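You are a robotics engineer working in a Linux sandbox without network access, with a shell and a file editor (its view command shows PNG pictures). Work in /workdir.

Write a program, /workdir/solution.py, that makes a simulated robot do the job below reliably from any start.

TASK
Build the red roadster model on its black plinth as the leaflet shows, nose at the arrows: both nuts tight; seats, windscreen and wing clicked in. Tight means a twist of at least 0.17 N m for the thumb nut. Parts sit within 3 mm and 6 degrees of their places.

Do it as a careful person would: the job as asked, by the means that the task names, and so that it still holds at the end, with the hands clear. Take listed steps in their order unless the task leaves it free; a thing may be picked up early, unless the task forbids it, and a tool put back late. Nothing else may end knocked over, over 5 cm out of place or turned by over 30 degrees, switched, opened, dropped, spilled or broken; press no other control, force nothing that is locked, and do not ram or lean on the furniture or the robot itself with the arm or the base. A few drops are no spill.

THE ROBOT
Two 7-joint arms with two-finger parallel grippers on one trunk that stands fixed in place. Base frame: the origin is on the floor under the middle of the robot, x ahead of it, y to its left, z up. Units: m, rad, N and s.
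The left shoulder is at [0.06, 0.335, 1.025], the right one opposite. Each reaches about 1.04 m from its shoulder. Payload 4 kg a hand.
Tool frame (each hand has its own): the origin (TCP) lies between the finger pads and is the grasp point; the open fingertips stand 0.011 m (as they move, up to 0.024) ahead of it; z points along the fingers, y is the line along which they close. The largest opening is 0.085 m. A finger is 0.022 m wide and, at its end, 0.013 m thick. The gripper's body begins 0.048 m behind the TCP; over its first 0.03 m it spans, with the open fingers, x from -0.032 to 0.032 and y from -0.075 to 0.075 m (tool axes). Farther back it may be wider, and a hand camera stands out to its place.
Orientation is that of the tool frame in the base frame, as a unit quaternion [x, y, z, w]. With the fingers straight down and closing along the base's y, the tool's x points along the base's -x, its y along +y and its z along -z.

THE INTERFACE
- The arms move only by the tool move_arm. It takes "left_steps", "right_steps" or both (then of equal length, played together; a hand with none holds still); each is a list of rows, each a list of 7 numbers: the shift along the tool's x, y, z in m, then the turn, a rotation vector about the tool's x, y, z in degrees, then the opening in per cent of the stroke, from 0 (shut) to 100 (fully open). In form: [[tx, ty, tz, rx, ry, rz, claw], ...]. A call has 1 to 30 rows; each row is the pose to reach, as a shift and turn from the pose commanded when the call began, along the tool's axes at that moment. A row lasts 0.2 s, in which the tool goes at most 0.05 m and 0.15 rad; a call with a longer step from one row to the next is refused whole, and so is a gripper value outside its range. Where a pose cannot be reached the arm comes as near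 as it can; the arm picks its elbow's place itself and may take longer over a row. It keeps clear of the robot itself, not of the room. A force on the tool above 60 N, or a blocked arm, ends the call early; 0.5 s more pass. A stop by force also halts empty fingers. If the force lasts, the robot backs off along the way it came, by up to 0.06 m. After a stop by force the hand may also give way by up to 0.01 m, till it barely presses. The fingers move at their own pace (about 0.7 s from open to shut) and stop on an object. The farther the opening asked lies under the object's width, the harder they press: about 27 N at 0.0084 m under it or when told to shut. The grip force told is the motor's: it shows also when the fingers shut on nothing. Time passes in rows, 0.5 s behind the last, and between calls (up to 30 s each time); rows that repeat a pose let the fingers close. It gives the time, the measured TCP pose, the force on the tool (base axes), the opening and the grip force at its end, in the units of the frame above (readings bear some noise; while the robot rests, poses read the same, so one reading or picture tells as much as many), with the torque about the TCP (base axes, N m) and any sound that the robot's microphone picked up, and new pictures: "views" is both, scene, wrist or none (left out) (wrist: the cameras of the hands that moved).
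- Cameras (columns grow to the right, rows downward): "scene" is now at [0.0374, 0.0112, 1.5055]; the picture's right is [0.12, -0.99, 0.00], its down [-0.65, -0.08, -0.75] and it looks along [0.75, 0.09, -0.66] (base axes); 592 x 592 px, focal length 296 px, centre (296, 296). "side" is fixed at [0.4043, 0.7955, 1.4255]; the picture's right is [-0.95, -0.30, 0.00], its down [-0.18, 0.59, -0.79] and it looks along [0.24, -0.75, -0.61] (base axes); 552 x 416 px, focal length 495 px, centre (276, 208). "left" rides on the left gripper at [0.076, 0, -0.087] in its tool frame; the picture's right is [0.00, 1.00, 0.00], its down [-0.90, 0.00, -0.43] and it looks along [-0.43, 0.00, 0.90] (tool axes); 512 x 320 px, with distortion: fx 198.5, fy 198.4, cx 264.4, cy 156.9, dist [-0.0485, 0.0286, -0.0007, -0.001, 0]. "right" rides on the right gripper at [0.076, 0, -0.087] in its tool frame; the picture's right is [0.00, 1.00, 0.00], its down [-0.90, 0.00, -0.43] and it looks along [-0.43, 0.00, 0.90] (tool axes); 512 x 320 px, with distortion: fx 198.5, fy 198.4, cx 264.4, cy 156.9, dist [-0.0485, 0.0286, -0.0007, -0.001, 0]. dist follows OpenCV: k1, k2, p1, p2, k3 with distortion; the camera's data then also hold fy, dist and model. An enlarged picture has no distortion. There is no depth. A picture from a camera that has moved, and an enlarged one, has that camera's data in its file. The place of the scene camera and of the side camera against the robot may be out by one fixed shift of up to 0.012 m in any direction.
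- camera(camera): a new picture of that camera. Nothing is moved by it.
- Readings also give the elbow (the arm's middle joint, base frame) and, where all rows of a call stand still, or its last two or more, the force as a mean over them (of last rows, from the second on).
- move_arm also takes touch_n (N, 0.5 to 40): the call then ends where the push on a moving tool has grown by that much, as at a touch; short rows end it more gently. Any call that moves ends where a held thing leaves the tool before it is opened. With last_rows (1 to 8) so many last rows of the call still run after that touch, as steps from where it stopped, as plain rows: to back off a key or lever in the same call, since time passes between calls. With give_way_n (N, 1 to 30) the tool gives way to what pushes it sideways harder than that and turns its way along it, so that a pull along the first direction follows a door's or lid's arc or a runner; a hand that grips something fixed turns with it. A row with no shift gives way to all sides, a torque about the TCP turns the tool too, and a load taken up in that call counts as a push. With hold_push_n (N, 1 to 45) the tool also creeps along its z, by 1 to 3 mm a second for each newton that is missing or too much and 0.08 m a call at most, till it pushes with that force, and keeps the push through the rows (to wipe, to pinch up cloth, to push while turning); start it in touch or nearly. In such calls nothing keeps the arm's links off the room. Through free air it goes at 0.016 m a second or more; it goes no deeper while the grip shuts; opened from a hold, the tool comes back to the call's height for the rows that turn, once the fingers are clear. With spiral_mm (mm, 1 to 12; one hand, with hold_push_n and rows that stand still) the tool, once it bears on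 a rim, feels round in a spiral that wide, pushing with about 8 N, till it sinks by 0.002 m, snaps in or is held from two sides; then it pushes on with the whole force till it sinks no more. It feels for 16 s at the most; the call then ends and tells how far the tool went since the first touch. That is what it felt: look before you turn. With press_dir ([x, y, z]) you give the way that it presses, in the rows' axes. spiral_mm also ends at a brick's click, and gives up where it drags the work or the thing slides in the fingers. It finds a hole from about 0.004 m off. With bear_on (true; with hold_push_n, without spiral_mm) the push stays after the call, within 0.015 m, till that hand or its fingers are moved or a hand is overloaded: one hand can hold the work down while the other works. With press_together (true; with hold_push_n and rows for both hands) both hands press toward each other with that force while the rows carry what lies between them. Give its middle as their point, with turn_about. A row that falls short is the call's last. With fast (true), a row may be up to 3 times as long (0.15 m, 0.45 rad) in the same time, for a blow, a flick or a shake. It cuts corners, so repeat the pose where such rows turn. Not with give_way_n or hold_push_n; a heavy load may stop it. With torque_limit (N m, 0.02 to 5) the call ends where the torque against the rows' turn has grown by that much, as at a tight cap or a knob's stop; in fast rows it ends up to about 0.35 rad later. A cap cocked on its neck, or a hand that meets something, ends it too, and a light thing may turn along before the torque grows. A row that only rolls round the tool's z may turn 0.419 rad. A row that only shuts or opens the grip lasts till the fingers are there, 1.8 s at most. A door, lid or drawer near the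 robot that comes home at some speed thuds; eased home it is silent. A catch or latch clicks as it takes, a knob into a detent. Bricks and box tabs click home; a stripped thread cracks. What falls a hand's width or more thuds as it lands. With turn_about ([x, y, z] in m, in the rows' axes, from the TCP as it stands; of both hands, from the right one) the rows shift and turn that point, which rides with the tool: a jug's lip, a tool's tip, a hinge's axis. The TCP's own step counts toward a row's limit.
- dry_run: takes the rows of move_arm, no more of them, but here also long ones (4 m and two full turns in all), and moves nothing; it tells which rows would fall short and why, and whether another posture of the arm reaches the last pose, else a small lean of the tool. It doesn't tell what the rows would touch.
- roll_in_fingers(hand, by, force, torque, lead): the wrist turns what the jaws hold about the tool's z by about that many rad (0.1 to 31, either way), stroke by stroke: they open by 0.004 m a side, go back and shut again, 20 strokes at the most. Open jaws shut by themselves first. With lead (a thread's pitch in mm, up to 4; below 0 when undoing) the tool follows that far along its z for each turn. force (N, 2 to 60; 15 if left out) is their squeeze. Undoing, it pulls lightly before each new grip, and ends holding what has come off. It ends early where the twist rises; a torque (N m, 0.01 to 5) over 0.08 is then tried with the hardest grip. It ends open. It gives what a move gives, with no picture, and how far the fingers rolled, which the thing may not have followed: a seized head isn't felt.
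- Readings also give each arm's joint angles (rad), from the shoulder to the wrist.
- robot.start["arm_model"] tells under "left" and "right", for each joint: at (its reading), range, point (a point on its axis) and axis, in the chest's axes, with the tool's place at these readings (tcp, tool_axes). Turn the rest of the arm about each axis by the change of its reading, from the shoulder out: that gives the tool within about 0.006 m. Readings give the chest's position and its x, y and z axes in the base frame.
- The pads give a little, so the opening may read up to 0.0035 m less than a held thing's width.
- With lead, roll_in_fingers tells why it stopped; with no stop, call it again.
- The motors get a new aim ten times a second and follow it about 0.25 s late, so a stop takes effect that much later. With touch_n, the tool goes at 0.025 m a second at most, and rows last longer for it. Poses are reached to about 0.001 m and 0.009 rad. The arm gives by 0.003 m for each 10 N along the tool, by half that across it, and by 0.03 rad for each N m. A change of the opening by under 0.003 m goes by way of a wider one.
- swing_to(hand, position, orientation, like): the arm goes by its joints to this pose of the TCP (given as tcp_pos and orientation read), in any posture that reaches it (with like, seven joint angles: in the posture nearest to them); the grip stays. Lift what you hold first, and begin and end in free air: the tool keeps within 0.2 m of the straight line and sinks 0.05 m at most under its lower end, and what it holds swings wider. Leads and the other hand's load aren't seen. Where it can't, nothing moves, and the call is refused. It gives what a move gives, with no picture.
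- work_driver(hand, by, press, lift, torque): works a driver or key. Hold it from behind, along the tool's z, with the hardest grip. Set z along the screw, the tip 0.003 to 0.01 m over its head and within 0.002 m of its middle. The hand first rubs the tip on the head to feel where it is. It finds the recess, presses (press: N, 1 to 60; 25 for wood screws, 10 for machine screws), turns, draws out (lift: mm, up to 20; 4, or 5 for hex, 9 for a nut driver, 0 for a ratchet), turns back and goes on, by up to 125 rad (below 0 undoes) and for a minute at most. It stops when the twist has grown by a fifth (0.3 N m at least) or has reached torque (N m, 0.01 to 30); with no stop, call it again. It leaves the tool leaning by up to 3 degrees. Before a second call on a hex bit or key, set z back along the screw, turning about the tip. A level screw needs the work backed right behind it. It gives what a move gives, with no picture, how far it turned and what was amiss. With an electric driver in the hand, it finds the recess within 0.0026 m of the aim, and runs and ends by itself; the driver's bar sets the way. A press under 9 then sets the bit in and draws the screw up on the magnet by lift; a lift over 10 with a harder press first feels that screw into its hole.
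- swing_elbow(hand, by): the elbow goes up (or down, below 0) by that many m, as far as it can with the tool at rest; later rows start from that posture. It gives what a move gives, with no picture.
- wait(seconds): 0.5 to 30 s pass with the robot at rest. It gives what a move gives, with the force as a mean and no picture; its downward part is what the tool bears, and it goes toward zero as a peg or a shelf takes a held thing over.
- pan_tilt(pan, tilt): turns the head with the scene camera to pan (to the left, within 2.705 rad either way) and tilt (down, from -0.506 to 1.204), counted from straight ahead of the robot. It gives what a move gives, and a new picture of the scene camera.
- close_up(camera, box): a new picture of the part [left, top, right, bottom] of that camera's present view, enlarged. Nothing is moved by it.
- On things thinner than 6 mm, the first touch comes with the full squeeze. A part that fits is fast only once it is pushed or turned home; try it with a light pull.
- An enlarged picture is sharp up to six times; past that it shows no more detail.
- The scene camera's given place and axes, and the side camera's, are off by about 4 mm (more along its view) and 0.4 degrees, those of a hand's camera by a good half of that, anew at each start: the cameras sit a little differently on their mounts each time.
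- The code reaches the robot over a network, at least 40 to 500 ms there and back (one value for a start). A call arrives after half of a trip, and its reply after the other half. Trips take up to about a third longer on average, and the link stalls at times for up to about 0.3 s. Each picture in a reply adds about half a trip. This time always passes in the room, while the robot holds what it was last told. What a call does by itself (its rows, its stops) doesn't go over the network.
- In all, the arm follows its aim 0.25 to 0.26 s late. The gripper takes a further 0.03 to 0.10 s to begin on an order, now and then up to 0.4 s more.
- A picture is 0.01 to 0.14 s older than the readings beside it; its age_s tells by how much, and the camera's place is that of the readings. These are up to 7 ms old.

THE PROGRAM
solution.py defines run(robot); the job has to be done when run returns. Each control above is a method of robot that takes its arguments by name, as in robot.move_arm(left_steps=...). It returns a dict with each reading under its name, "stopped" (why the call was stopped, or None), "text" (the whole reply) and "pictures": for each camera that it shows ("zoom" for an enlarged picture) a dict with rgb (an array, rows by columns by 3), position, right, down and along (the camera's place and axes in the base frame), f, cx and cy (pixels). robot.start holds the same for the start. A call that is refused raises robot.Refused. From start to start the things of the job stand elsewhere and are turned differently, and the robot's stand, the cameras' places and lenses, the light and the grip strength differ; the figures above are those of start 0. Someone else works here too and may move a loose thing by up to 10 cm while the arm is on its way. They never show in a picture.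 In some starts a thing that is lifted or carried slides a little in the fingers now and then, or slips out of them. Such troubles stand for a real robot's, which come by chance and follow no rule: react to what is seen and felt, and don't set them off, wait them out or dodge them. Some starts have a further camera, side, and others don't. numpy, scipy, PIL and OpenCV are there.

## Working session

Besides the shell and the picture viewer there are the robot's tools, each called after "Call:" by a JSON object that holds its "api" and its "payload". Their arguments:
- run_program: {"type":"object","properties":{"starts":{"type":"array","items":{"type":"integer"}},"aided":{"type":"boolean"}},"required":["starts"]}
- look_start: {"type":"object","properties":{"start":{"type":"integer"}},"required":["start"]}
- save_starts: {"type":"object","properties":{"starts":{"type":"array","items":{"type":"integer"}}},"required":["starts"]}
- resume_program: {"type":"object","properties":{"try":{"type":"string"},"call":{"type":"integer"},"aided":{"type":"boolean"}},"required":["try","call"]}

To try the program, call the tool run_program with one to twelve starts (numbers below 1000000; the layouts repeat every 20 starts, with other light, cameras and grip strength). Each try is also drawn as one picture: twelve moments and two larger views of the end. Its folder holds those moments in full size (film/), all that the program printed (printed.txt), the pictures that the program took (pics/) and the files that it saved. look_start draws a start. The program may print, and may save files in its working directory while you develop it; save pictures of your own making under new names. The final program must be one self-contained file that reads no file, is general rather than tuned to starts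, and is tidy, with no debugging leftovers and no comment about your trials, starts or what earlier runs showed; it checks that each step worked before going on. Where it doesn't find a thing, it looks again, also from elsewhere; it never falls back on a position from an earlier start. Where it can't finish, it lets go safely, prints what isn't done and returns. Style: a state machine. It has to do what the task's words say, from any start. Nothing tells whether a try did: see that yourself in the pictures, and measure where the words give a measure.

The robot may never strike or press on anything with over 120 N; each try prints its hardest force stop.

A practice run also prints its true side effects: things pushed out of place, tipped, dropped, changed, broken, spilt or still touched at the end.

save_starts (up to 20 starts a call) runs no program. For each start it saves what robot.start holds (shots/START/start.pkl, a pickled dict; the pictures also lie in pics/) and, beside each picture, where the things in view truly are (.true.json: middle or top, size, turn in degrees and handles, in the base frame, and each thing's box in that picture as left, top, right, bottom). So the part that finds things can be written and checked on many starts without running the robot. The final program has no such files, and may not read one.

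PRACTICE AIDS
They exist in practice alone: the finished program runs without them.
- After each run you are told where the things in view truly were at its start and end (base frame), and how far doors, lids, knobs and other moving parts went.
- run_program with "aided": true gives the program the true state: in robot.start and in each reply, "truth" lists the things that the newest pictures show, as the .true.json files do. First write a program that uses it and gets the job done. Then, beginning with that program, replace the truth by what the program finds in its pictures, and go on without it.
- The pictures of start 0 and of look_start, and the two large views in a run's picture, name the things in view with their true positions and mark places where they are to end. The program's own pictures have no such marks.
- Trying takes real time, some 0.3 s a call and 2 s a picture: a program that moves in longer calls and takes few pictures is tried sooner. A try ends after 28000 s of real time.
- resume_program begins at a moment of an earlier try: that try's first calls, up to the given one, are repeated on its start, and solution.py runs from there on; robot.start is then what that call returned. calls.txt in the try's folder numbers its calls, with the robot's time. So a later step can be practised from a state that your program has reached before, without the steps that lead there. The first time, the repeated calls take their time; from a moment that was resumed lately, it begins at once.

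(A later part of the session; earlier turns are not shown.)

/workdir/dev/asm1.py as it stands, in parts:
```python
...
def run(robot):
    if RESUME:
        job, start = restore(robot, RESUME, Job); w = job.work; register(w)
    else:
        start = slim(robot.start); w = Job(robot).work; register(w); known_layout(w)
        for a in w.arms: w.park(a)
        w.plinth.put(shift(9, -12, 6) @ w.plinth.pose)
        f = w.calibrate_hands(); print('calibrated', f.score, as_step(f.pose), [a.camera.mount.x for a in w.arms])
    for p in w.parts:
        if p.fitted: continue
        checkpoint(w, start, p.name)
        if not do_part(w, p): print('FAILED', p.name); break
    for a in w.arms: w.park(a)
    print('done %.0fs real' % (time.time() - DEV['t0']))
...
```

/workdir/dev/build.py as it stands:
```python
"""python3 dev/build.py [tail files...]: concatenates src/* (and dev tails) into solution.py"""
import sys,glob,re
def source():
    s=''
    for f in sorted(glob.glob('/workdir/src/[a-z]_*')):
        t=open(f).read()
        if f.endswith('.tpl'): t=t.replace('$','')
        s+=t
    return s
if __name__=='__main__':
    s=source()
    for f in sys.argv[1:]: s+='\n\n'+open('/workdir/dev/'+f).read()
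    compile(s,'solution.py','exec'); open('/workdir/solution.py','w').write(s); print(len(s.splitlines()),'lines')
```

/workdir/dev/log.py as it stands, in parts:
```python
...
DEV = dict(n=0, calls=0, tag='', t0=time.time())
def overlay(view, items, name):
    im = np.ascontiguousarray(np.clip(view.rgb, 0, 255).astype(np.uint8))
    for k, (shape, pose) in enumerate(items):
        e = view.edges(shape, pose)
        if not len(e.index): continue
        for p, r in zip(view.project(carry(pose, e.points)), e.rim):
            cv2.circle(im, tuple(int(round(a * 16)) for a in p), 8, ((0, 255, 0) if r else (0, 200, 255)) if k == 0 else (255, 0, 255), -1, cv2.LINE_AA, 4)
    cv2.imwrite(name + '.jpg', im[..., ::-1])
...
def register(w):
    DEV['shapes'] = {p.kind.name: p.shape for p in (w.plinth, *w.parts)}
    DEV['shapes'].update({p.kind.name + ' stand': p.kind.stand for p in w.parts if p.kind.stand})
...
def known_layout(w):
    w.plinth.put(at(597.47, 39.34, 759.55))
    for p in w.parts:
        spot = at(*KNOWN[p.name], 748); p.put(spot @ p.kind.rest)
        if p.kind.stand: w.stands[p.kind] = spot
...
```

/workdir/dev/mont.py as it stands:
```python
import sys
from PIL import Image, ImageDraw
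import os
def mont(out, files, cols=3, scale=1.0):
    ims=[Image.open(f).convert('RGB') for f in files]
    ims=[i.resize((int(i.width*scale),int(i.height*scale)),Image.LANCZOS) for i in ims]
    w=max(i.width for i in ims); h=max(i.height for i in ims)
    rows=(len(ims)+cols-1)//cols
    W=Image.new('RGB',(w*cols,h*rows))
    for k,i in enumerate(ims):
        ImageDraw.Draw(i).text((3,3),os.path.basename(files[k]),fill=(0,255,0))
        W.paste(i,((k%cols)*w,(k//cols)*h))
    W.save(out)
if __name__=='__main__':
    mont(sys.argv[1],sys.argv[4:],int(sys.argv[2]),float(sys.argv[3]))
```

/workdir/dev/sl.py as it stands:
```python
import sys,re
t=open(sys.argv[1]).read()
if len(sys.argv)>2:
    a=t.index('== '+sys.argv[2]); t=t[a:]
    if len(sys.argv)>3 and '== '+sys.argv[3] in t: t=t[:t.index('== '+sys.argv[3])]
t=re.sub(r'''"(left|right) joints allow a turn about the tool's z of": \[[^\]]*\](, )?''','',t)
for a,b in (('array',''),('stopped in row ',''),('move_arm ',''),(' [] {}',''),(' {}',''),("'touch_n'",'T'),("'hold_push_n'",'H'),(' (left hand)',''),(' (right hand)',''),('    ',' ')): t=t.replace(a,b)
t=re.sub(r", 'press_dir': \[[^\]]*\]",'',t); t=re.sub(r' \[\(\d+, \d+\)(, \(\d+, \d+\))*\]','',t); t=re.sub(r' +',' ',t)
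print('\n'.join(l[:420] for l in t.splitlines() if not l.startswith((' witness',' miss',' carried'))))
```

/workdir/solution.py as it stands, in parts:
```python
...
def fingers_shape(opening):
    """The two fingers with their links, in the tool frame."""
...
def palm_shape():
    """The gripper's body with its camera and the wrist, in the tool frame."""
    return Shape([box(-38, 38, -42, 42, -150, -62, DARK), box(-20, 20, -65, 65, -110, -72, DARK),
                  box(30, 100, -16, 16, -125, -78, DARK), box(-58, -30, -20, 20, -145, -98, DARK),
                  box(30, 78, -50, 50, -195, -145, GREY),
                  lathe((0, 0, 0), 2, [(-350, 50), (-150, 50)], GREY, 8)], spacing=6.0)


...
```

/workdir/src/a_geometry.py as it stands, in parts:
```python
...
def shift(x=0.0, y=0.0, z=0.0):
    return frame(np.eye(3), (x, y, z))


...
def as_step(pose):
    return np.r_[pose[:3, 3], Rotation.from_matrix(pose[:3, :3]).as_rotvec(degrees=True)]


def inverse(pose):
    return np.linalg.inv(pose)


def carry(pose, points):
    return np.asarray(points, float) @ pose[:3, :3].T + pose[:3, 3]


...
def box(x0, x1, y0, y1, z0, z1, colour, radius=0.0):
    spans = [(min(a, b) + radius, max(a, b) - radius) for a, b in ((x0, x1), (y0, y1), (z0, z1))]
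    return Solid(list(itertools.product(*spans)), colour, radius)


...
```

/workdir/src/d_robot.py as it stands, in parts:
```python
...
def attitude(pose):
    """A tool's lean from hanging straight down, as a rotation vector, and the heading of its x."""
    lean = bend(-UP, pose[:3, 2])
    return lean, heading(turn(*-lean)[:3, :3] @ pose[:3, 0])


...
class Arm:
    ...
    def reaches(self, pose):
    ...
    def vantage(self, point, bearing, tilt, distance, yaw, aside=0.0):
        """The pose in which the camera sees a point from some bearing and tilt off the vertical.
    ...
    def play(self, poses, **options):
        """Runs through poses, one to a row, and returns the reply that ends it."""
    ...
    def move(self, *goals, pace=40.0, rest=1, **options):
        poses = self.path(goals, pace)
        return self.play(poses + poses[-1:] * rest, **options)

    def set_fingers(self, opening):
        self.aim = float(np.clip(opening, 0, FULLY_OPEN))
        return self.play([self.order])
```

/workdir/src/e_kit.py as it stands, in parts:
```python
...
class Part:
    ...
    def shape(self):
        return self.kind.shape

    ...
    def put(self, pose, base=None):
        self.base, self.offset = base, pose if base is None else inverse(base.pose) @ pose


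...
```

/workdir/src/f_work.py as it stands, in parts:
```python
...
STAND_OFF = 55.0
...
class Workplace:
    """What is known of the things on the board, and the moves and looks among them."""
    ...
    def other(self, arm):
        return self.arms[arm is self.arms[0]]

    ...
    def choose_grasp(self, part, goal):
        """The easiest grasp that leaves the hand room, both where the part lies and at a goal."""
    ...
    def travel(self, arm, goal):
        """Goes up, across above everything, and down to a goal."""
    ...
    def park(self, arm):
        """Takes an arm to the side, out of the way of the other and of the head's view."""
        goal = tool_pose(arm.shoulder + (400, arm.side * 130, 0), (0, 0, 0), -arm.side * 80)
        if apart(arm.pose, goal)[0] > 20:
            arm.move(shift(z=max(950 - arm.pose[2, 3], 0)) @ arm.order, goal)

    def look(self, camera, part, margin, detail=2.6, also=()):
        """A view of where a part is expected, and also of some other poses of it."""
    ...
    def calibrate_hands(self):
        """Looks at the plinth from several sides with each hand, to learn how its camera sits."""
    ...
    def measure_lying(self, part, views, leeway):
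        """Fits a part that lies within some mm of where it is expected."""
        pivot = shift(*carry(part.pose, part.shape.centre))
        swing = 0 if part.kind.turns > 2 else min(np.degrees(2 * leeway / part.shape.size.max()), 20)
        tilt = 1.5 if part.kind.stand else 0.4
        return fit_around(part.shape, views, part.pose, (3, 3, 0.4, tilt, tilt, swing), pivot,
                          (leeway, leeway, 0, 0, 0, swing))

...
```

```bash
cd /workdir && python3 dev/sl.py runs/009_start2/log.txt | cut -c1-260; python3 dev/sl.py runs/008_start2/log.txt "rear nut" "left flank" | cut -c1-200 | tail -22
```

```text
== left flank #342 1295s real
 grasp left cost 3.37 lean [ -0. -11. 0.] (([ 0.01, 0.09, -0. ]), -90.07558161634886) tip [-4. 51.5 17. ]
 f001_left_flank #347 score 0.78 n 343 moved [-0.18 1.14 -0.14 0.09 -0.1 0.09]
 #349 850s l {T: 6} [828.5 206.9 788.8] F [0.0, -0.5, 0.3] M [-0.02, 0.01, -0.01] open 0.0272 0.0
 width 11.8 12.4 F [-1.3 0. 0.5]
 #351 854s l {T: 20} [823.4 206. 814.8] F [0.5, 0.0, -1.7] M [0.01, 0.02, -0.04] open 0.0124 21.8
 f002_left_flank #361 score 0.68 n 642 moved [ 1.83 -1.06 0.21 -0.27 0.15 -0.66]
 f003_left_flank #361 score 0.69 n 636 moved [-0.13 0.18 -0.3 0.11 0.11 0.04]
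 car moved [ 0.04 0.1 -0.06 0.01 -0.01 0.13] views [([-0.16, -0.39, 0.75]), ([-0.29, 0.42, -0.66])] host 0.80/152 part vs target [ 0.48 1.69 59.55 0.17 0.27 0.32]
 #362 874s l {T: 5} [541.8 41.3 823.1] F [-0.4, 0.3, -0.5] M [0.01, -0.01, 0.0] open 0.0124 22.3
 #363 875s l [544.3 39.3 822.5] F [0.4, -1.0, -1.7] M [0.03, 0.0, -0.02] open 0.0124 21.7
 before [-0.36 0.23 11.26 -0.15 -0.05 -0.01]
 #364 879s l {T: 5} [544.6 39.3 811.4] F [-0.3, 0.7, 2.4] M [0.14, -0.04, 0.01] open 0.0124 22.2 ['17: TOUCH']
 gap [-0.5 -0.21 0.31 -0.31 0.11 -0.01]
 #365 881s l {H: 8} [544.6 39. 810.6] F [-2.8, 0.4, 6.3] M [0.06, -0.09, 0.01] open 0.0124 21.2
 gap [-0.8 -0.45 -0.19 -0.64 0.12 -0.01]
 #366 882s l [544.7 38.9 810.7] F [-1.0, 0.4, 3.8] M [0.0, -0.1, 0.03] open 0.0124 21.7
 gap [-0.96 -0.49 -0.17 -0.55 0.2 -0.01]
 #367 884s l [544.7 38.9 810.9] F [0.2, 0.4, 0.0] M [0.0, 0.01, -0.01] open 0.0182 0.0
 #368 886s l {T: 8} [543.6 39.6 838.6] F [0.1, -1.3, 0.5] M [-0.02, 0.02, 0.03] open 0.0182 0.1
 f004_left_flank #373 score 0.70 n 568 moved [-0.17 0.38 0.44 1.4 -0.03 0.2 ]
 f005_left_flank #373 score 0.70 n 546 moved [-0.2 -0.16 -0.05 0.06 0.04 -0.06]
 car moved [-0.16 -0.01 0.03 0.01 -0.02 -0.03] views [([ 0.22, -0.2 , 0.46]), ([-0.21, 0.23, -0.51])] host 0.79/53 part vs target [ 0.02 0.78 -0.85 1.43 0.1 -0.03]
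== right flank #373 1393s real
 grasp right cost 4.69 lean [ 10.11 -14.85 0. ] (([10.19, 0.2 , -0. ]), 90.21895001442961) tip [ -4.34 -51.5 18.91]
 f006_right_flank #378 score 0.70 n 402 moved [0.59 1.46 0.65 0.32 0.3 0.18]
 #380 906s r {T: 6} [ 840.6 -134. 790.6] F [0.3, 0.5, -0.7] M [0.02, 0.01, -0.01] open 0.0287 0.1
 width 11.8 12.7 F [ 0.1 -0.2 3.5]
 #382 910s r {T: 20} [ 833.6 -134.4 815.1] F [-0.1, -0.7, -1.4] M [0.0, 0.0, -0.02] open 0.0127 21.6
 f007_right_flank #392 score 0.73 n 746 moved [-0.84 -0.16 2.48 0.27 -0.5 0.71]
 f008_right_flank #392 score 0.75 n 747 moved [-0.17 -0.04 0.75 -0.1 -0.04 0.04]
 car moved [ 0.47 -0.42 0.12 0. 0. 0.05] views [([-0.32, 0.3 , -0.73]), ([ 0.34, -0.35, 0.59])] host 0.82/52 part vs target [-0.13 -1.77 58.75 0.34 0.31 -0.29]
 #393 934s r {T: 5} [653.8 35.2 827.2] F [0.4, 0.0, -2.3] M [0.04, -0.01, -0.02] open 0.0127 22.0
 #394 934s r [651.1 34.4 826. ] F [0.4, 0.7, -1.9] M [0.0, -0.03, -0.03] open 0.0127 22.1
 before [ 0.12 -0.15 11.6 -0.19 0.14 0.15]
 #395 939s r {T: 5} [651.4 33.8 814.1] F [0.1, 0.2, 1.4] M [0.04, -0.04, -0.01] open 0.0127 21.7 ['17: TOUCH']
 gap [-0.02 -0.37 -0.09 -0.01 -0.19 -0.08]
 #396 941s r {H: 8} [651.8 34. 813.3] F [-1.7, -0.1, 7.3] M [-0.03, 0.18, 0.02] open 0.0127 21.9
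 gap [ 0.1 -0.58 -0.68 0.23 -0.1 -0.06]
 #397 942s r [651.6 34. 813.5] F [0.9, -0.6, 3.5] M [0.0, -0.03, -0.02] open 0.0127 22.5
 gap [ 0.13 -0.63 -0.77 -0.09 -0.11 -0.09]
 #398 944s r [651.5 33.7 814. ] F [0.1, -0.5, 0.2] M [0.0, -0.04, -0.03] open 0.0179 0.1
 #399 947s r {T: 8} [651.2 28.3 840.4] F [-1.5, 0.4, 0.1] M [0.01, 0.0, -0.01] open 0.0179 0.0
 f009_right_flank #404 score 0.70 n 473 moved [-1.77 -0.85 -0.81 -2.51 -0.3 -0.03]
 f010_right_flank #404 score 0.71 n 532 moved [ 1.21 0.5 1.42 0.3 0.13 -0.05]
 car moved [ 0.19 -0.11 -0.08 -0.01 -0.01 0.03] views [([-0.44, 0.34, -0.47]), ([ 0.41, -0.35, 0.57])] host 0.78/52 part vs target [-0.52 -1.69 -1.35 -2.11 -0.13 -0.16]
== windscreen #404 1524s real
 grasp right cost 0.21 lean [39.37 -0. 0. ] (([36.9 , -0.15, 0. ]), -0.2638309861399071) tip [-7.25 0. 13. ]
 f011_windscreen #410 score 0.83 n 574 moved [ 0.73 0.53 -0.62 2.71 0.22 0.1 ]
 #412 974s r {T: 6} [ 733.7 -272.4 801.2] F [-0.1, -0.6, 0.5] M [-0.01, 0.02, 0.01] open 0.0115 0.1 ['7: TOUCH']
 width 2 0.7 F [0. 0.9 0. ]
 #414 978s r {T: 20} [ 733.3 -275.5 822.5] F [-0.9, -0.1, 0.6] M [-0.02, 0.01, 0.03] open 0.0 17.6 ['8: the held thing left the tool; the commanded pose is now the measured one']
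 f012_windscreen #420 score 0.38 n 461 moved [-1. -0.03 8.47 0.26 -0.02 0.02]
 f013_windscreen #420 score 0.38 n 462 moved [-0.31 -0.18 0.5 -0.08 -0.09 0.08]
 car moved [-0.34 0.27 0.29 0. -0. -0.13] views [([-0.16, 0.54, -0.7 ]), ([ 0.17, -0.52, 0.29])] host 0.85/473 part vs target [ 5.68 -0.25 15.07 0.08 -0.54 -0.12]
 #421 994s r [598.9 41.2 863. ] F [-0.9, 0.1, -1.3] M [0.0, 0.01, 0.0] open 0.0 18.1
 before [-0.04 0.05 12.25 0.04 -0.07 -0.02]
 #422 998s r {T: 5} [598.8 40.9 848.3] F [0.1, 0.2, -0.6] M [0.01, -0.02, -0.03] open 0.0 17.5
 gap [-0.45 0.12 -2.51 0.04 0.07 -0.02]
 #423 1001s r {H: 8} [599.5 41.5 828.4] F [-0.8, -2.1, 7.3] M [0.08, 0.07, -0.01] open 0.0 17.9
 gap [ 0.32 -0.84 -22.3 -0.36 -0.18 0.09]
 #424 1003s r {H: 16} [599.7 41.5 828.2] F [-4.5, -2.9, 14.5] M [0.31, 0.13, 0.05] open 0.0 17.9
 gap [ 0.64 -1.1 -22.28 -0.5 -0.65 0.17]
 #425 1005s r {H: 28} [600.2 41.5 827.8] F [-8.5, -6.4, 26.7] M [0.44, 0.24, 0.17] open 0.0 18.6
 gap [ 1.12 -1.64 -22.34 -0.68 -1.38 0.35]
 #426 1006s r [600.1 39.8 828.1] F [-0.9, -0.8, 17.4] M [0.36, 0.13, 0.08] open 0.0 18.0
 gap [ -0.89 -1.64 -22.26 -0.79 -0.91 0.31]
 #427 1008s r [599.9 40.3 828.1] F [0.2, 0.9, 0.6] M [-0.01, -0.01, -0.01] open 0.0077 0.1
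 #428 1009s r {T: 8} [599.9 40.2 827. ] F [-0.5, 2.5, 2.3] M [-0.08, 0.0, -0.03] open 0.0077 0.1 ['2: TOUCH']
 f014_windscreen #433 score 0.41 n 459 moved [ 1.38 -1.01 9.19 -0.03 -0.99 0.15]
 f015_windscreen #433 score 0.42 n 460 moved [-0.85 -0.15 -0.07 -1.04 0.31 1.06]
 car moved [ 0.29 -0.13 0.06 0. 0. 0.03] views [([-0.2 , 0.61, -0.24]), ([ 0.21, -0.6 , 0.15])] host 0.78/243 part vs target [-0.1 -0.4 8.94 -1.09 -0.74 0.89]
FAILED windscreen
done 1652s real
 #326 800s r {T: 5} [597.6 -26.4 851.9] F [0.0, 0.6, -0.3] M [0.0, 0.0, 0.0] open 0.0243 22.6 ['13: TOUCH']
 gap [-0.32 -0.31 6.48 0.03 0.15 -0.2 ]
 #327 802s r {T: 5} [597.6 -26.5 851.8] F [0.3, -0.1, 0.3] M [-0.11, -0.03, 0.04] open 0.0243 22.2 ['6: TOUCH']
 gap [-0.26 -0.32 6.38 0.01 -0.21 -0.09]
 f059_rear_nut #329 score 0.68 n 244 moved [-0.1 -0. 0.42 -0.14 0.05 0.03]
 f060_rear_nut #329 score 0.73 n 251 moved [-0.2 0.02 0.38 0.51 0.16 0.01]
 car moved [-0.45 -0.35 -0.28 -0.01 0. -0.17] views [([-0.22, -0.33, -0.29]), ([0.13, 0.46, 0.68])] host 0.82/92 part vs target [-0.12 -0.09 6.64 0.42 0.04 0.07]
 #330 827s roll_in_fingers r {'by': 6.3, 'force': 15, 'torque': 0.21, 'lead': 1.0} [597.2 -26.6 851.1] F [0.3, -0.3, -0.2] M [0.03, -0.04, 0.01] open 0.0374 0.1 ['fingers rolled: 6.283', 'strokes: 3']
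 gap [ 0.07 0.71 5.94 -1.56 1.42 179.94]
 f061_rear_nut #332 score 0.77 n 309 moved [ 0.28 -0.03 -0.47 0.27 0.72 -0. ]
 #333 860s roll_in_fingers r {'by': 6.3, 'force': 15, 'torque': 0.21, 'lead': 1.0} [597.5 -26.3 850.4] F [-0.4, -0.7, 0.7] M [0.0, -0.01, 0.03] open 0.0374 0.0 ['fingers rolled: 6.283', 'strokes: 3'] 
 gap [ 0.18 0.36 5.23 0.87 -1.6 -179.92]
 f062_rear_nut #335 score 0.75 n 306 moved [ 0.38 0.01 -0.75 0.25 0.63 -0. ]
 #336 933s roll_in_fingers r {'by': 25, 'force': 15, 'torque': 0.21, 'lead': 1.0} [596.8 -26. 848. ] F [-0.2, -0.2, 0.5] M [0.05, 0.0, 0.01] open 0.0374 0.1 ['fingers rolled: 15.708', 'strokes: 6'] {'
 gap [ 0.25 0.95 2.83 -0.04 2.01 179.59]
 #337 994s roll_in_fingers r {'by': 25, 'force': 15, 'torque': 0.21, 'lead': 1.0} [596.9 -26.6 846.7] F [0.1, 1.0, -0.3] M [-0.02, 0.01, -0.02] open 0.0374 0.0 ['fingers rolled: 9.442', 'strokes: 6', 
 gap [ -0.55 0.43 1.54 -0.03 0.54 -12.35]
 #338 995s r [596.9 -26.6 846.7] F [0.4, -0.3, 0.3] M [0.01, 0.01, 0.01] open 0.0305 0.1
 #339 998s r {T: 8} [595.4 -26.4 877.5] F [0.3, 0.5, -0.4] M [-0.02, -0.01, 0.0] open 0.0308 0.1
 f063_rear_nut #342 score 0.62 n 345 moved [-0.43 0.35 -0.06 -3.32 1.67 0.6 ]
 f064_rear_nut #342 score 0.67 n 322 moved [-0.78 0.7 -0.75 -0.15 0.28 -0.47]
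 car moved [-0.71 -0.7 -0.59 -0.01 -0. 0.33] views [([ 0.03, -0.56, 0.72]), ([-0.08, 0.69, 0.1 ])] host 0.74/104 part vs target [-0.67 1.73 -0.19 -3.47 1.95 -0.22]
```

View /workdir/runs/009_start2/film.png

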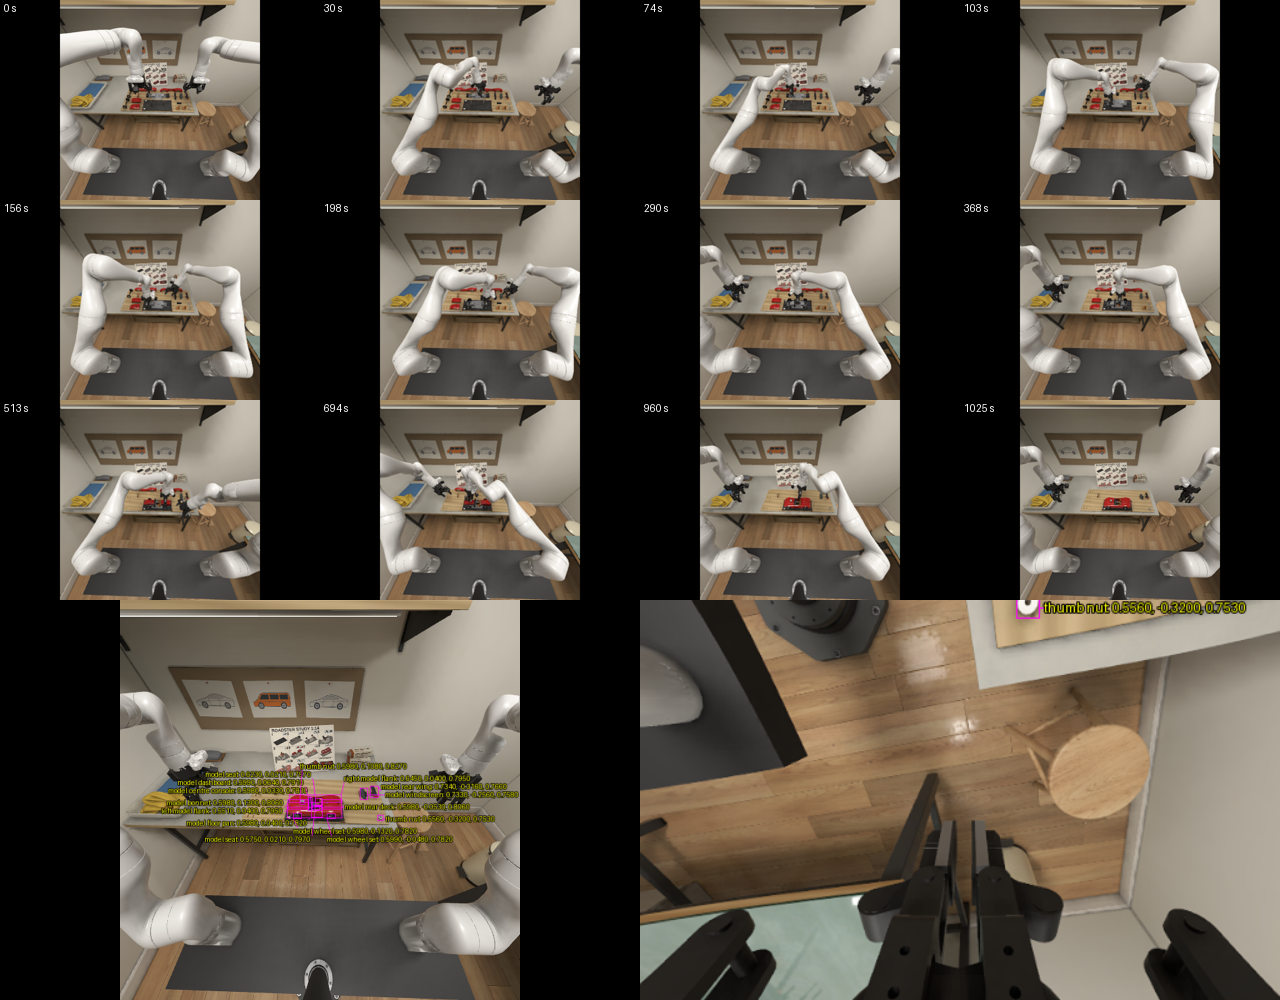

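```bash
cd /workdir && ls runs/009_start2 runs/009_start2/pics | head -70 | tr '\n' ' '; sed -n '305,345p' runs/009_start2/calls.txt | grep -v close_up | tr '\n' ';'; python3 dev/mont.py /tmp/m.png 2 1.0 runs/009_start2/f011_windscreen_0.jpg runs/009_start2/f011_windscreen_1.jpg runs/009_start2/f014_windscreen_0.jpg runs/009_start2/f014_windscreen_1.jpg
```

```text
runs/009_start2: calls.txt cp_left_flank.pkl cp_right_flank.pkl cp_windscreen.pkl f001_left_flank_0.jpg f001_left_flank_0.pkl f002_left_flank_0.jpg f002_left_flank_0.pkl f002_left_flank_1.jpg f002_left_flank_1.pkl f003_left_flank_0.jpg f003_left_flank_1.jpg f004_left_flank_0.jpg f004_left_flank_0.pkl f004_left_flank_1.jpg f004_left_flank_1.pkl f005_left_flank_0.jpg f005_left_flank_1.jpg f006_right_flank_0.jpg f006_right_flank_0.pkl f007_right_flank_0.jpg f007_right_flank_0.pkl f007_right_flank_1.jpg f007_right_flank_1.pkl f008_right_flank_0.jpg f008_right_flank_1.jpg f009_right_flank_0.jpg f009_right_flank_0.pkl f009_right_flank_1.jpg f009_right_flank_1.pkl f010_right_flank_0.jpg f010_right_flank_1.jpg f011_windscreen_0.jpg f011_windscreen_0.pkl f011_windscreen_1.jpg f011_windscreen_1.pkl f012_windscreen_0.jpg f012_windscreen_0.pkl f012_windscreen_1.jpg f012_windscreen_1.pkl f013_windscreen_0.jpg f013_windscreen_1.jpg f014_windscreen_0.jpg f014_windscreen_0.pkl f014_windscreen_1.jpg f014_windscreen_1.pkl f015_windscreen_0.jpg f015_windscreen_1.jpg film film.png log.txt pics printed.txt solution.py  runs/009_start2/pics: 389_zoom.json 389_zoom.png 392_zoom.json 392_zoom.png 393_zoom.json 393_zoom.png 394_zoom.json 394_zoom.png 402_zoom.json 402_zoom.png 403_zoom.json 403_zoom.png 404_zoom.json 307 693.5 s roll_in_fingers;308 770.7 s roll_in_fingers;309 771.7 s move_arm;310 774.1 s move_arm;311 775.3 s move_arm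;314 783.8 s move_arm;315 787.7 s move_arm;317 789.3 s move_arm;318 791.5 s move_arm;319 792.8 s move_arm;320 795.2 s move_arm;321 799.8 s move_arm;322 804.5 s move_arm;325 809.5 s move_arm;326 813.7 s move_arm;327 816.5 s move_arm;330 822.0 s roll_in_fingers;333 825.1 s roll_in_fingers;336 828.1 s roll_in_fingers;337 830.2 s roll_in_fingers;338 831.4 s move_arm;339 833.8 s move_arm;340 835.0 s move_arm;343 840.5 s move_arm;344 845.1 s move_arm;
```

View /tmp/m.png

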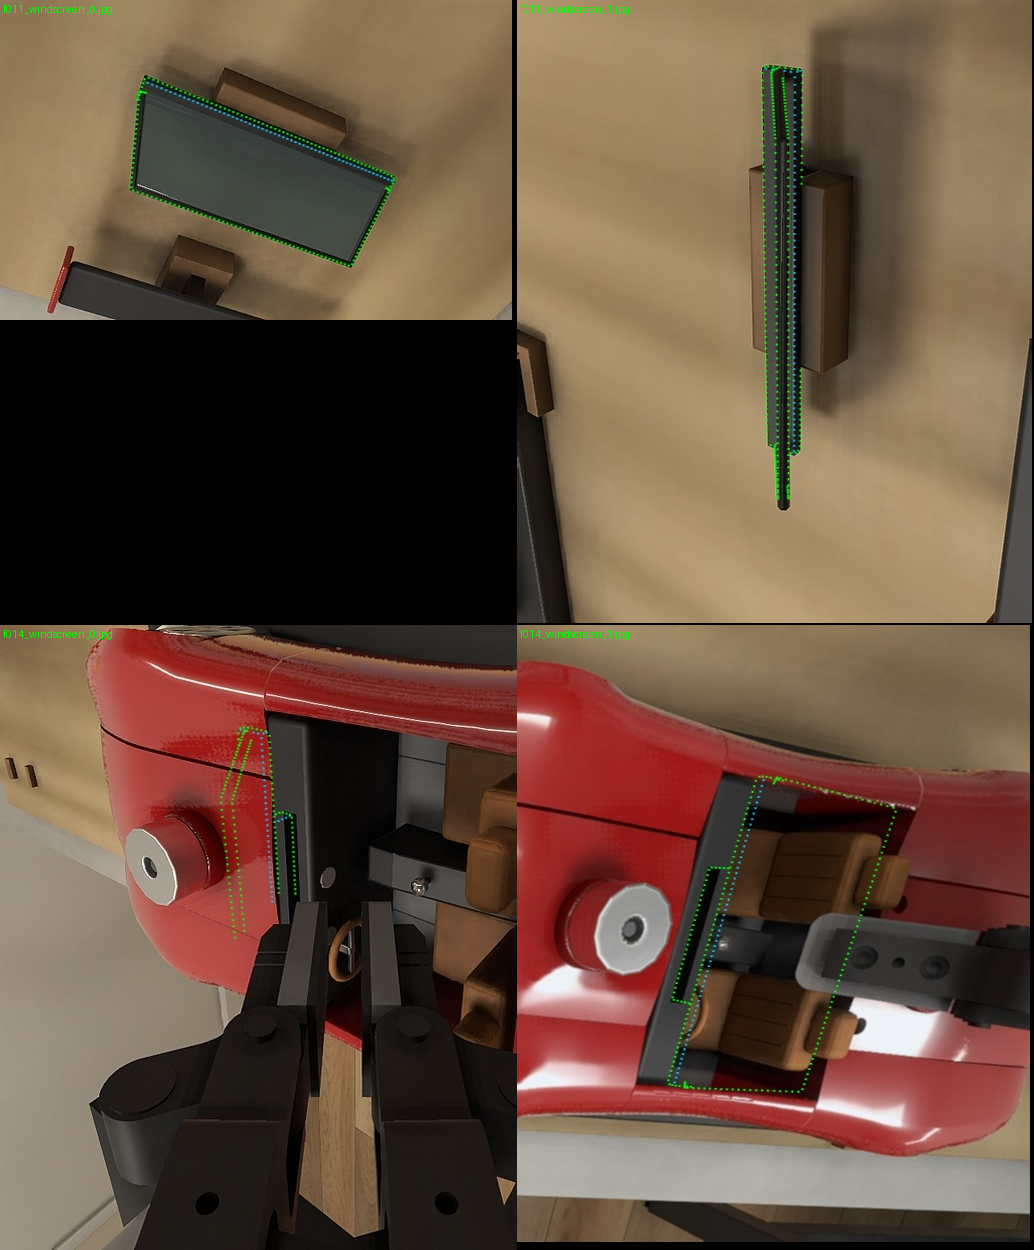

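```bash
cd /workdir && grep -A9 "== windscreen" runs/009_start2/log.txt | cut -c1-330; ls runs/009_start2/film; sed -n '405,415p' runs/009_start2/calls.txt | tr '\n' ';'; ls runs/009_start2/pics | tr '\n' ' ' | cut -c1-600
```

```text
== windscreen #404 1524s real
   grasp right cost 0.21 lean [39.37 -0.    0.  ] (array([36.9 , -0.15,  0.  ]), -0.2638309861399071) tip [-7.25  0.   13.  ]
  f011_windscreen #410 score 0.83 n 574 moved [ 0.73  0.53 -0.62  2.71  0.22  0.1 ] [(320, 512), (623, 515)]
    #412 974s move_arm r {'touch_n': 6} [ 733.7 -272.4  801.2] F [-0.1, -0.6, 0.5] M [-0.01, 0.02, 0.01] open 0.0115 0.1 ['stopped in row 7 (right hand): TOUCH'] {"right joints allow a turn about the tool's z of": [3.491, -2.618]}
   miss [ -0.11  -1.29 -16.22  -0.13   0.13  -0.03]
   width 2 0.7 F [0.  0.9 0. ]
    #414 978s move_arm r {'touch_n': 20} [ 733.3 -275.5  822.5] F [-0.9, -0.1, 0.6] M [-0.02, 0.01, 0.03] open 0.0 17.6 ['stopped in row 8 (right hand): the held thing left the tool; the commanded pose is now the measured one'] {"right joints allow a turn about the tool's z of": [3.491, -2.618]}
   carried 0.0 F [-0.5 -0.8  0.3]
   witness [538.31 258.76 956.7 ] (array([-14.08,  -9.13,   0.  ]), 8.961652372056578) 90.00141664179556
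   witness miss [ 0.1   0.59  0.07 -0.08 -0.06 -0.1 ]
00_0s.png
01_30s.png
02_74s.png
03_103s.png
04_156s.png
05_198s.png
06_290s.png
07_368s.png
08_513s.png
09_694s.png
10_960s.png
11_1025s.png
405 960.2 s move_arm;406 963.2 s move_arm;407 963.3 s close_up;408 969.8 s move_arm;409 969.9 s close_up;410 970.1 s close_up;411 972.4 s move_arm;412 974.3 s move_arm;413 975.3 s move_arm;414 977.5 s move_arm;415 982.5 s move_arm;389_zoom.json 389_zoom.png 392_zoom.json 392_zoom.png 393_zoom.json 393_zoom.png 394_zoom.json 394_zoom.png 402_zoom.json 402_zoom.png 403_zoom.json 403_zoom.png 404_zoom.json 404_zoom.png 405_zoom.json 405_zoom.png 406_zoom.json 406_zoom.png 407_zoom.json 407_zoom.png 408_zoom.json 408_zoom.png 409_zoom.json 409_zoom.png 418_zoom.json 418_zoom.png 419_zoom.json 419_zoom.png 420_zoom.json 420_zoom.png 421_zoom.json 421_zoom.png 424_zoom.json 424_zoom.png 425_zoom.json 425_zoom.png 426_zoom.json 426_zoom.png 434_zoom.json 434_zoom.png 435_zoom.json 435_zoom.png 436_zoom.json 436_zoom.png 437_zo
```

```bash
cd /workdir && cat > dev/exp1.py <<'E'
class Job:
    def __init__(self, robot): self.work = Workplace(robot)
def run(robot):
    w = Job(robot).work; register(w); known_layout(w)
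    for a in w.arms: w.park(a)
    f = w.calibrate_hands(); print('calibrated', f.score, as_step(f.pose), [a.camera.mount.x for a in w.arms])
    p = [p for p in w.parts if p.name == 'windscreen'][0]; DEV['tag'] = 'ws'
    for q in w.parts[:13]: q.put(q.target, q.host)
    g = w.choose_grasp(p, p.target); arm = g.arm; other = w.other(arm); w.park(other); entry = inverse(p.pose) @ g.pick
    known_layout(w); 
    point = carry(p.pose, p.shape.centre); views = []
    poses = [arm.vantage(point, yaw, 35, 230, yaw) for yaw in attitude(g.pick)[1] + np.array([65, -65, 115, -115])]
    w.travel(arm, min(filter(arm.reaches, poses), key=arm.strain)); views.append(w.look(arm.camera, p, 10))
    w.travel(arm, g.pick @ shift(z=-STAND_OFF)); views.append(w.look(arm.camera, p, 10))
    b = w.measure_lying(p, views, 6); p.put(b.pose); pick = p.pose @ entry
    DEV['all'] = True
    arm.aim = g.opening; arm.move(pick @ shift(z=-30), rest=2)
    best = None
    for bearing in (170, 160, 150, 135, 120):
        for tilt in (68, 60, 50):
            for way in (1, -1):
                for skew in (0, 30, 60):
                    v = other.vantage(point + (0, -30, 20), bearing, tilt, 330, bearing + way * (90 - skew), -way * 0.65)
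                    hand = np.vstack([carry(v, fingers_shape(85).hull), carry(v, palm_shape().skin)])
                    if best is None and other.reaches(v) and hand[:, 2].min() > 748 + 75: best = v; print(bearing, tilt, way, skew)
    if best is not None: w.travel(other, best)
    def shot(k):
        for n, cam in enumerate((other.camera, arm.camera, w.head.camera)):
            v = cam.look(carry(shift(733, -290, 790), box(-50, 50, -70, 70, -40, 50, 0).points), 3)
            overlay(v, [], 'raw%d_%d' % (k, n)); overlay(v, [arm.hand()[0], (p.shape, p.pose)], 'ov%d_%d' % (k, n))
    shot(0)
    arm.move(pick, pace=1.5, touch_n=3); print('   miss', as_step(inverse(pick) @ arm.pose))
    arm.play([arm.order @ shift(z=1.5)] * 4); shot(1)
    arm.move(pick, pace=1.5, touch_n=6); print('   miss', as_step(inverse(pick) @ arm.pose))
    shot(2)
    arm.set_fingers(0); shot(3)
E
cat > dev/tail.py <<'E'
_run = run
def run(robot):
    import contextlib, traceback
    with open('log.txt', 'w', buffering=1) as f, contextlib.redirect_stdout(f):
        try: _run(robot)
        except Exception: traceback.print_exc(file=f)
    print(''.join(open('log.txt').readlines()[-2:])[-300:])
E
python3 dev/build.py log.py exp1.py tail.py
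```

```text
1415 lines
```

Call:
{"api": "run_program", "payload": {"starts": [2]}}

```text
start 2: the program ran to its end; ended at 101 s after 89 calls; force stops 0; side effects: rd screen is still touched; picture: runs/010_start2/film.png
truly, at the start (base frame, m): model floor pan middle [0.743, 0.04, 0.764], turned -90.0 degrees; model wheel set middle [0.606, 0.394, 0.77], turned -90.0 degrees; model wheel set middle [0.766, 0.394, 0.77], turned -90.0 degrees; model centre console middle [0.629, -0.21, 0.761], turned -90.0 degrees; model dashboard middle [0.733, -0.176, 0.769], turned -90.0 degrees; model bonnet middle [0.563, 0.29, 0.763], turned -90.0 degrees; model rear deck middle [0.656, 0.29, 0.763], turned -90.0 degrees; left model flank middle [0.836, 0.208, 0.773], turned -90.0 degrees; right model flank middle [0.838, -0.128, 0.773], turned -90.0 degrees; model roll hoop middle [0.746, 0.29, 0.768], turned -90.0 degrees; model seat middle [0.559, -0.185, 0.774], turned -90.0 degrees; model seat middle [0.559, -0.253, 0.774], turned -90.0 degrees; thumb nut middle [0.556, -0.32, 0.753], turned -90.0 degrees; thumb nut middle [0.618, -0.32, 0.753], turned -90.0 degrees; model windscreen middle [0.733, -0.246, 0.766], turned -90.0 degrees; model rear wing middle [0.733, -0.315, 0.765], turned -90.0 degrees
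truly, at the end (base frame, m): model floor pan middle [0.743, 0.04, 0.764], turned -90.0 degrees; model wheel set middle [0.606, 0.394, 0.77], turned -90.0 degrees; model wheel set middle [0.766, 0.394, 0.77], turned -90.0 degrees; model centre console middle [0.629, -0.21, 0.761], turned -90.0 degrees; model dashboard middle [0.733, -0.176, 0.769], turned -90.0 degrees; model bonnet middle [0.563, 0.29, 0.763], turned -90.0 degrees; model rear deck middle [0.656, 0.29, 0.763], turned -90.0 degrees; left model flank middle [0.836, 0.208, 0.773], turned -90.0 degrees; right model flank middle [0.838, -0.128, 0.773], turned -90.0 degrees; model roll hoop middle [0.746, 0.29, 0.768], turned -90.0 degrees; model seat middle [0.559, -0.185, 0.774], turned -90.0 degrees; model seat middle [0.559, -0.253, 0.774], turned -90.0 degrees; thumb nut middle [0.556, -0.32, 0.753], turned -90.0 degrees; thumb nut middle [0.618, -0.32, 0.753], turned -90.0 degrees; model windscreen middle [0.733, -0.246, 0.768], turned -90.0 degrees; model rear wing middle [0.734, -0.316, 0.766], turned -90.0 degrees
   miss [  0.08  -1.93 -10.41  -0.34   0.35   0.15]
    #80 99s move_arm r {} [ 733.  -266.1  797.1] F [-0.7, -1.2, 0.5] M [-0.06, -0.01, 0.0] open 0.0021 15.8 [] {"right joints allow a turn about the tool's z of": [3.491, -3.142]}
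```

```bash
cd /workdir && python3 dev/sl.py runs/010_start2/log.txt | cut -c1-200 | tail -14; cd runs/010_start2; python3 ../../dev/mont.py /tmp/m.png 2 1.0 ov0_0.jpg raw1_0.jpg ov2_0.jpg raw2_1.jpg
```

```text
 f001_ #7 score 0.88 n 488 moved [-1.43 3.65 1.43 0. 0. 0.2 ]
calibrated 0.7918453790239283 [596.9 40.76 759.48 0. 0. 90.1 ] [([-1.95, 0.93, 3.5 , -0.22, 0.15, 0.11]), ([ 2.89, -0.17, -1.45, 0.06, 0.11, -0.03])]
 f002_ws #47 score 0.81 n 570 moved [ 0.26 1.37 -0.43 -0.5 0. 0.15]
 #48 78s r [ 733.3 -278.8 812.8] F [-0.8, -1.1, -0.6] M [0.0, 0.02, -0.01] open 0.0127 0.2
170 68 1 60
 #49 83s l [ 525.4 -163.1 883.2] F [0.6, 0.6, -0.1] M [0.02, 0.03, 0.0] open 0.0851 0.0
 #59 89s r {T: 3} [ 733.8 -265.7 798.9] F [-0.7, 0.1, 0.6] M [-0.05, -0.01, 0.0] open 0.0121 0.1 ['17: TOUCH']
 #60 91s r [ 733.7 -265.7 798.7] F [1.0, 0.4, 4.7] M [-0.08, 0.0, 0.0] open 0.0121 0.1
 #70 95s r {T: 6} [ 733.3 -265.4 798.7] F [-0.1, 0.7, 1.8] M [-0.03, 0.01, -0.02] open 0.0121 0.0 ['6: TOUCH']
 #80 99s r [ 733. -266.1 797.1] F [-0.7, -1.2, 0.5] M [-0.06, -0.01, 0.0] open 0.0021 15.8
```

View /tmp/m.png

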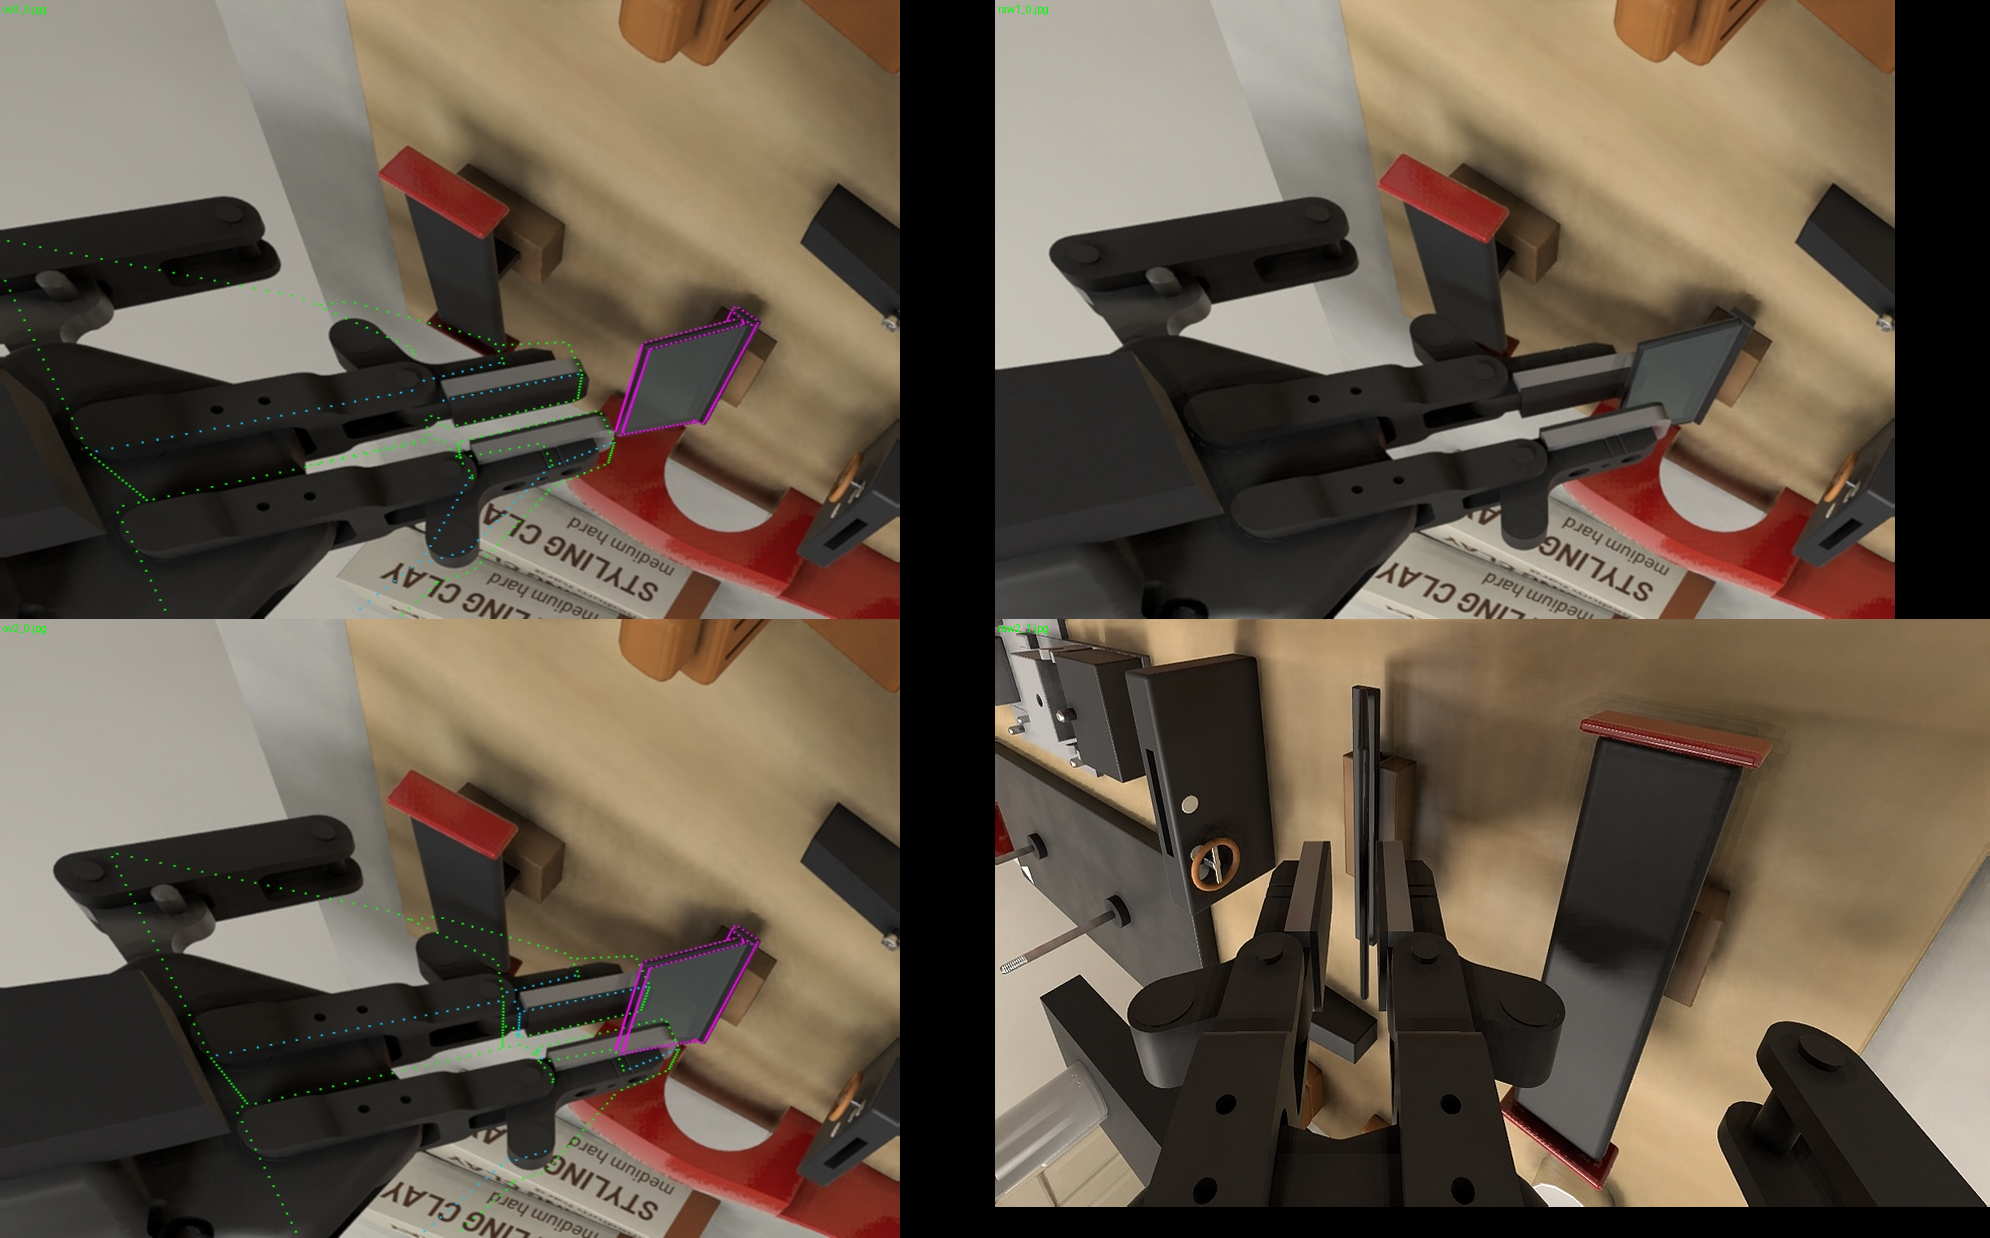

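```bash
cd /workdir && cat > solution.py <<'E'
import numpy as np
def run(robot):
    def show(r): print(np.round(1000*np.array(r['right_tcp_pos']),1), r['right_contact_force'], r['right_moment'], r['right_opening'], r['stopped'])
    c = 100*12/85
    robot.move_arm(right_steps=[[0,0,-0.004,0,0,0,c]]*3); show(robot.wait(seconds=3))
    for k in range(5):
        robot.move_arm(right_steps=[[0,0,0.003,0,0,0,c]]*3); show(robot.wait(seconds=3))
E
```

```text
(no output)
```

Call:
{"api": "resume_program", "payload": {"try": "010_start2", "call": 70}}

```text
start 2: the program ran to its end; ended at 123 s after 12 calls; force stops 0; side effects: rd wing is still touched; picture: runs/011_start2/film.png
truly, at the start (base frame, m): model floor pan middle [0.743, 0.04, 0.764], turned -90.0 degrees; model wheel set middle [0.606, 0.394, 0.77], turned -90.0 degrees; model wheel set middle [0.766, 0.394, 0.77], turned -90.0 degrees; model centre console middle [0.629, -0.21, 0.761], turned -90.0 degrees; model dashboard middle [0.733, -0.176, 0.769], turned -90.0 degrees; model bonnet middle [0.563, 0.29, 0.763], turned -90.0 degrees; model rear deck middle [0.656, 0.29, 0.763], turned -90.0 degrees; left model flank middle [0.836, 0.208, 0.773], turned -90.0 degrees; right model flank middle [0.838, -0.128, 0.773], turned -90.0 degrees; model roll hoop middle [0.746, 0.29, 0.768], turned -90.0 degrees; model seat middle [0.559, -0.185, 0.774], turned -90.0 degrees; model seat middle [0.559, -0.253, 0.774], turned -90.0 degrees; thumb nut middle [0.556, -0.32, 0.753], turned -90.0 degrees; thumb nut middle [0.618, -0.32, 0.753], turned -90.0 degrees; model windscreen middle [0.733, -0.246, 0.766], turned -90.0 degrees; model rear wing middle [0.733, -0.315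, 0.765], turned -90.0 degrees
truly, at the end (base frame, m): model floor pan middle [0.743, 0.04, 0.764], turned -90.0 degrees; model wheel set middle [0.606, 0.394, 0.77], turned -90.0 degrees; model wheel set middle [0.766, 0.394, 0.77], turned -90.0 degrees; model centre console middle [0.629, -0.21, 0.761], turned -90.0 degrees; model dashboard middle [0.733, -0.176, 0.769], turned -90.0 degrees; model bonnet middle [0.563, 0.29, 0.763], turned -90.0 degrees; model rear deck middle [0.656, 0.29, 0.763], turned -90.0 degrees; left model flank middle [0.836, 0.208, 0.773], turned -90.0 degrees; right model flank middle [0.838, -0.128, 0.773], turned -90.0 degrees; model roll hoop middle [0.746, 0.29, 0.768], turned -90.0 degrees; model seat middle [0.559, -0.185, 0.774], turned -90.0 degrees; model seat middle [0.559, -0.253, 0.774], turned -90.0 degrees; thumb nut middle [0.556, -0.32, 0.753], turned -90.0 degrees; thumb nut middle [0.618, -0.32, 0.753], turned -90.0 degrees; model windscreen middle [0.733, -0.247, 0.766], turned -90.0 degrees; model rear wing middle [0.733, -0.316, 0.765], turned -92.0 degrees
[ 733.5 -268.1  801.3] [-0.4, 0.4, -0.1] [0.03, 0.01, 0.02] 0.0119 None
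[ 733.7 -266.   799.2] [0.2, 1.2, 0.6] [0.0, -0.01, 0.01] 0.0119 None
[ 734.  -264.8  798.6] [0.4, 1.1, 2.5] [-0.08, -0.04, 0.04] 0.0117 None
[ 733.6 -264.   798.1] [0.6, -1.6, 5.7] [-0.21, 0.04, -0.01] 0.0118 None
[ 733.4 -260.7  792.3] [-0.6, 0.4, 1.0] [0.01, 0.03, 0.01] 0.0118 None
[ 733.5 -258.7  789.6] [-0.6, 0.6, 0.9] [0.0, -0.02, -0.02] 0.0118 None
```

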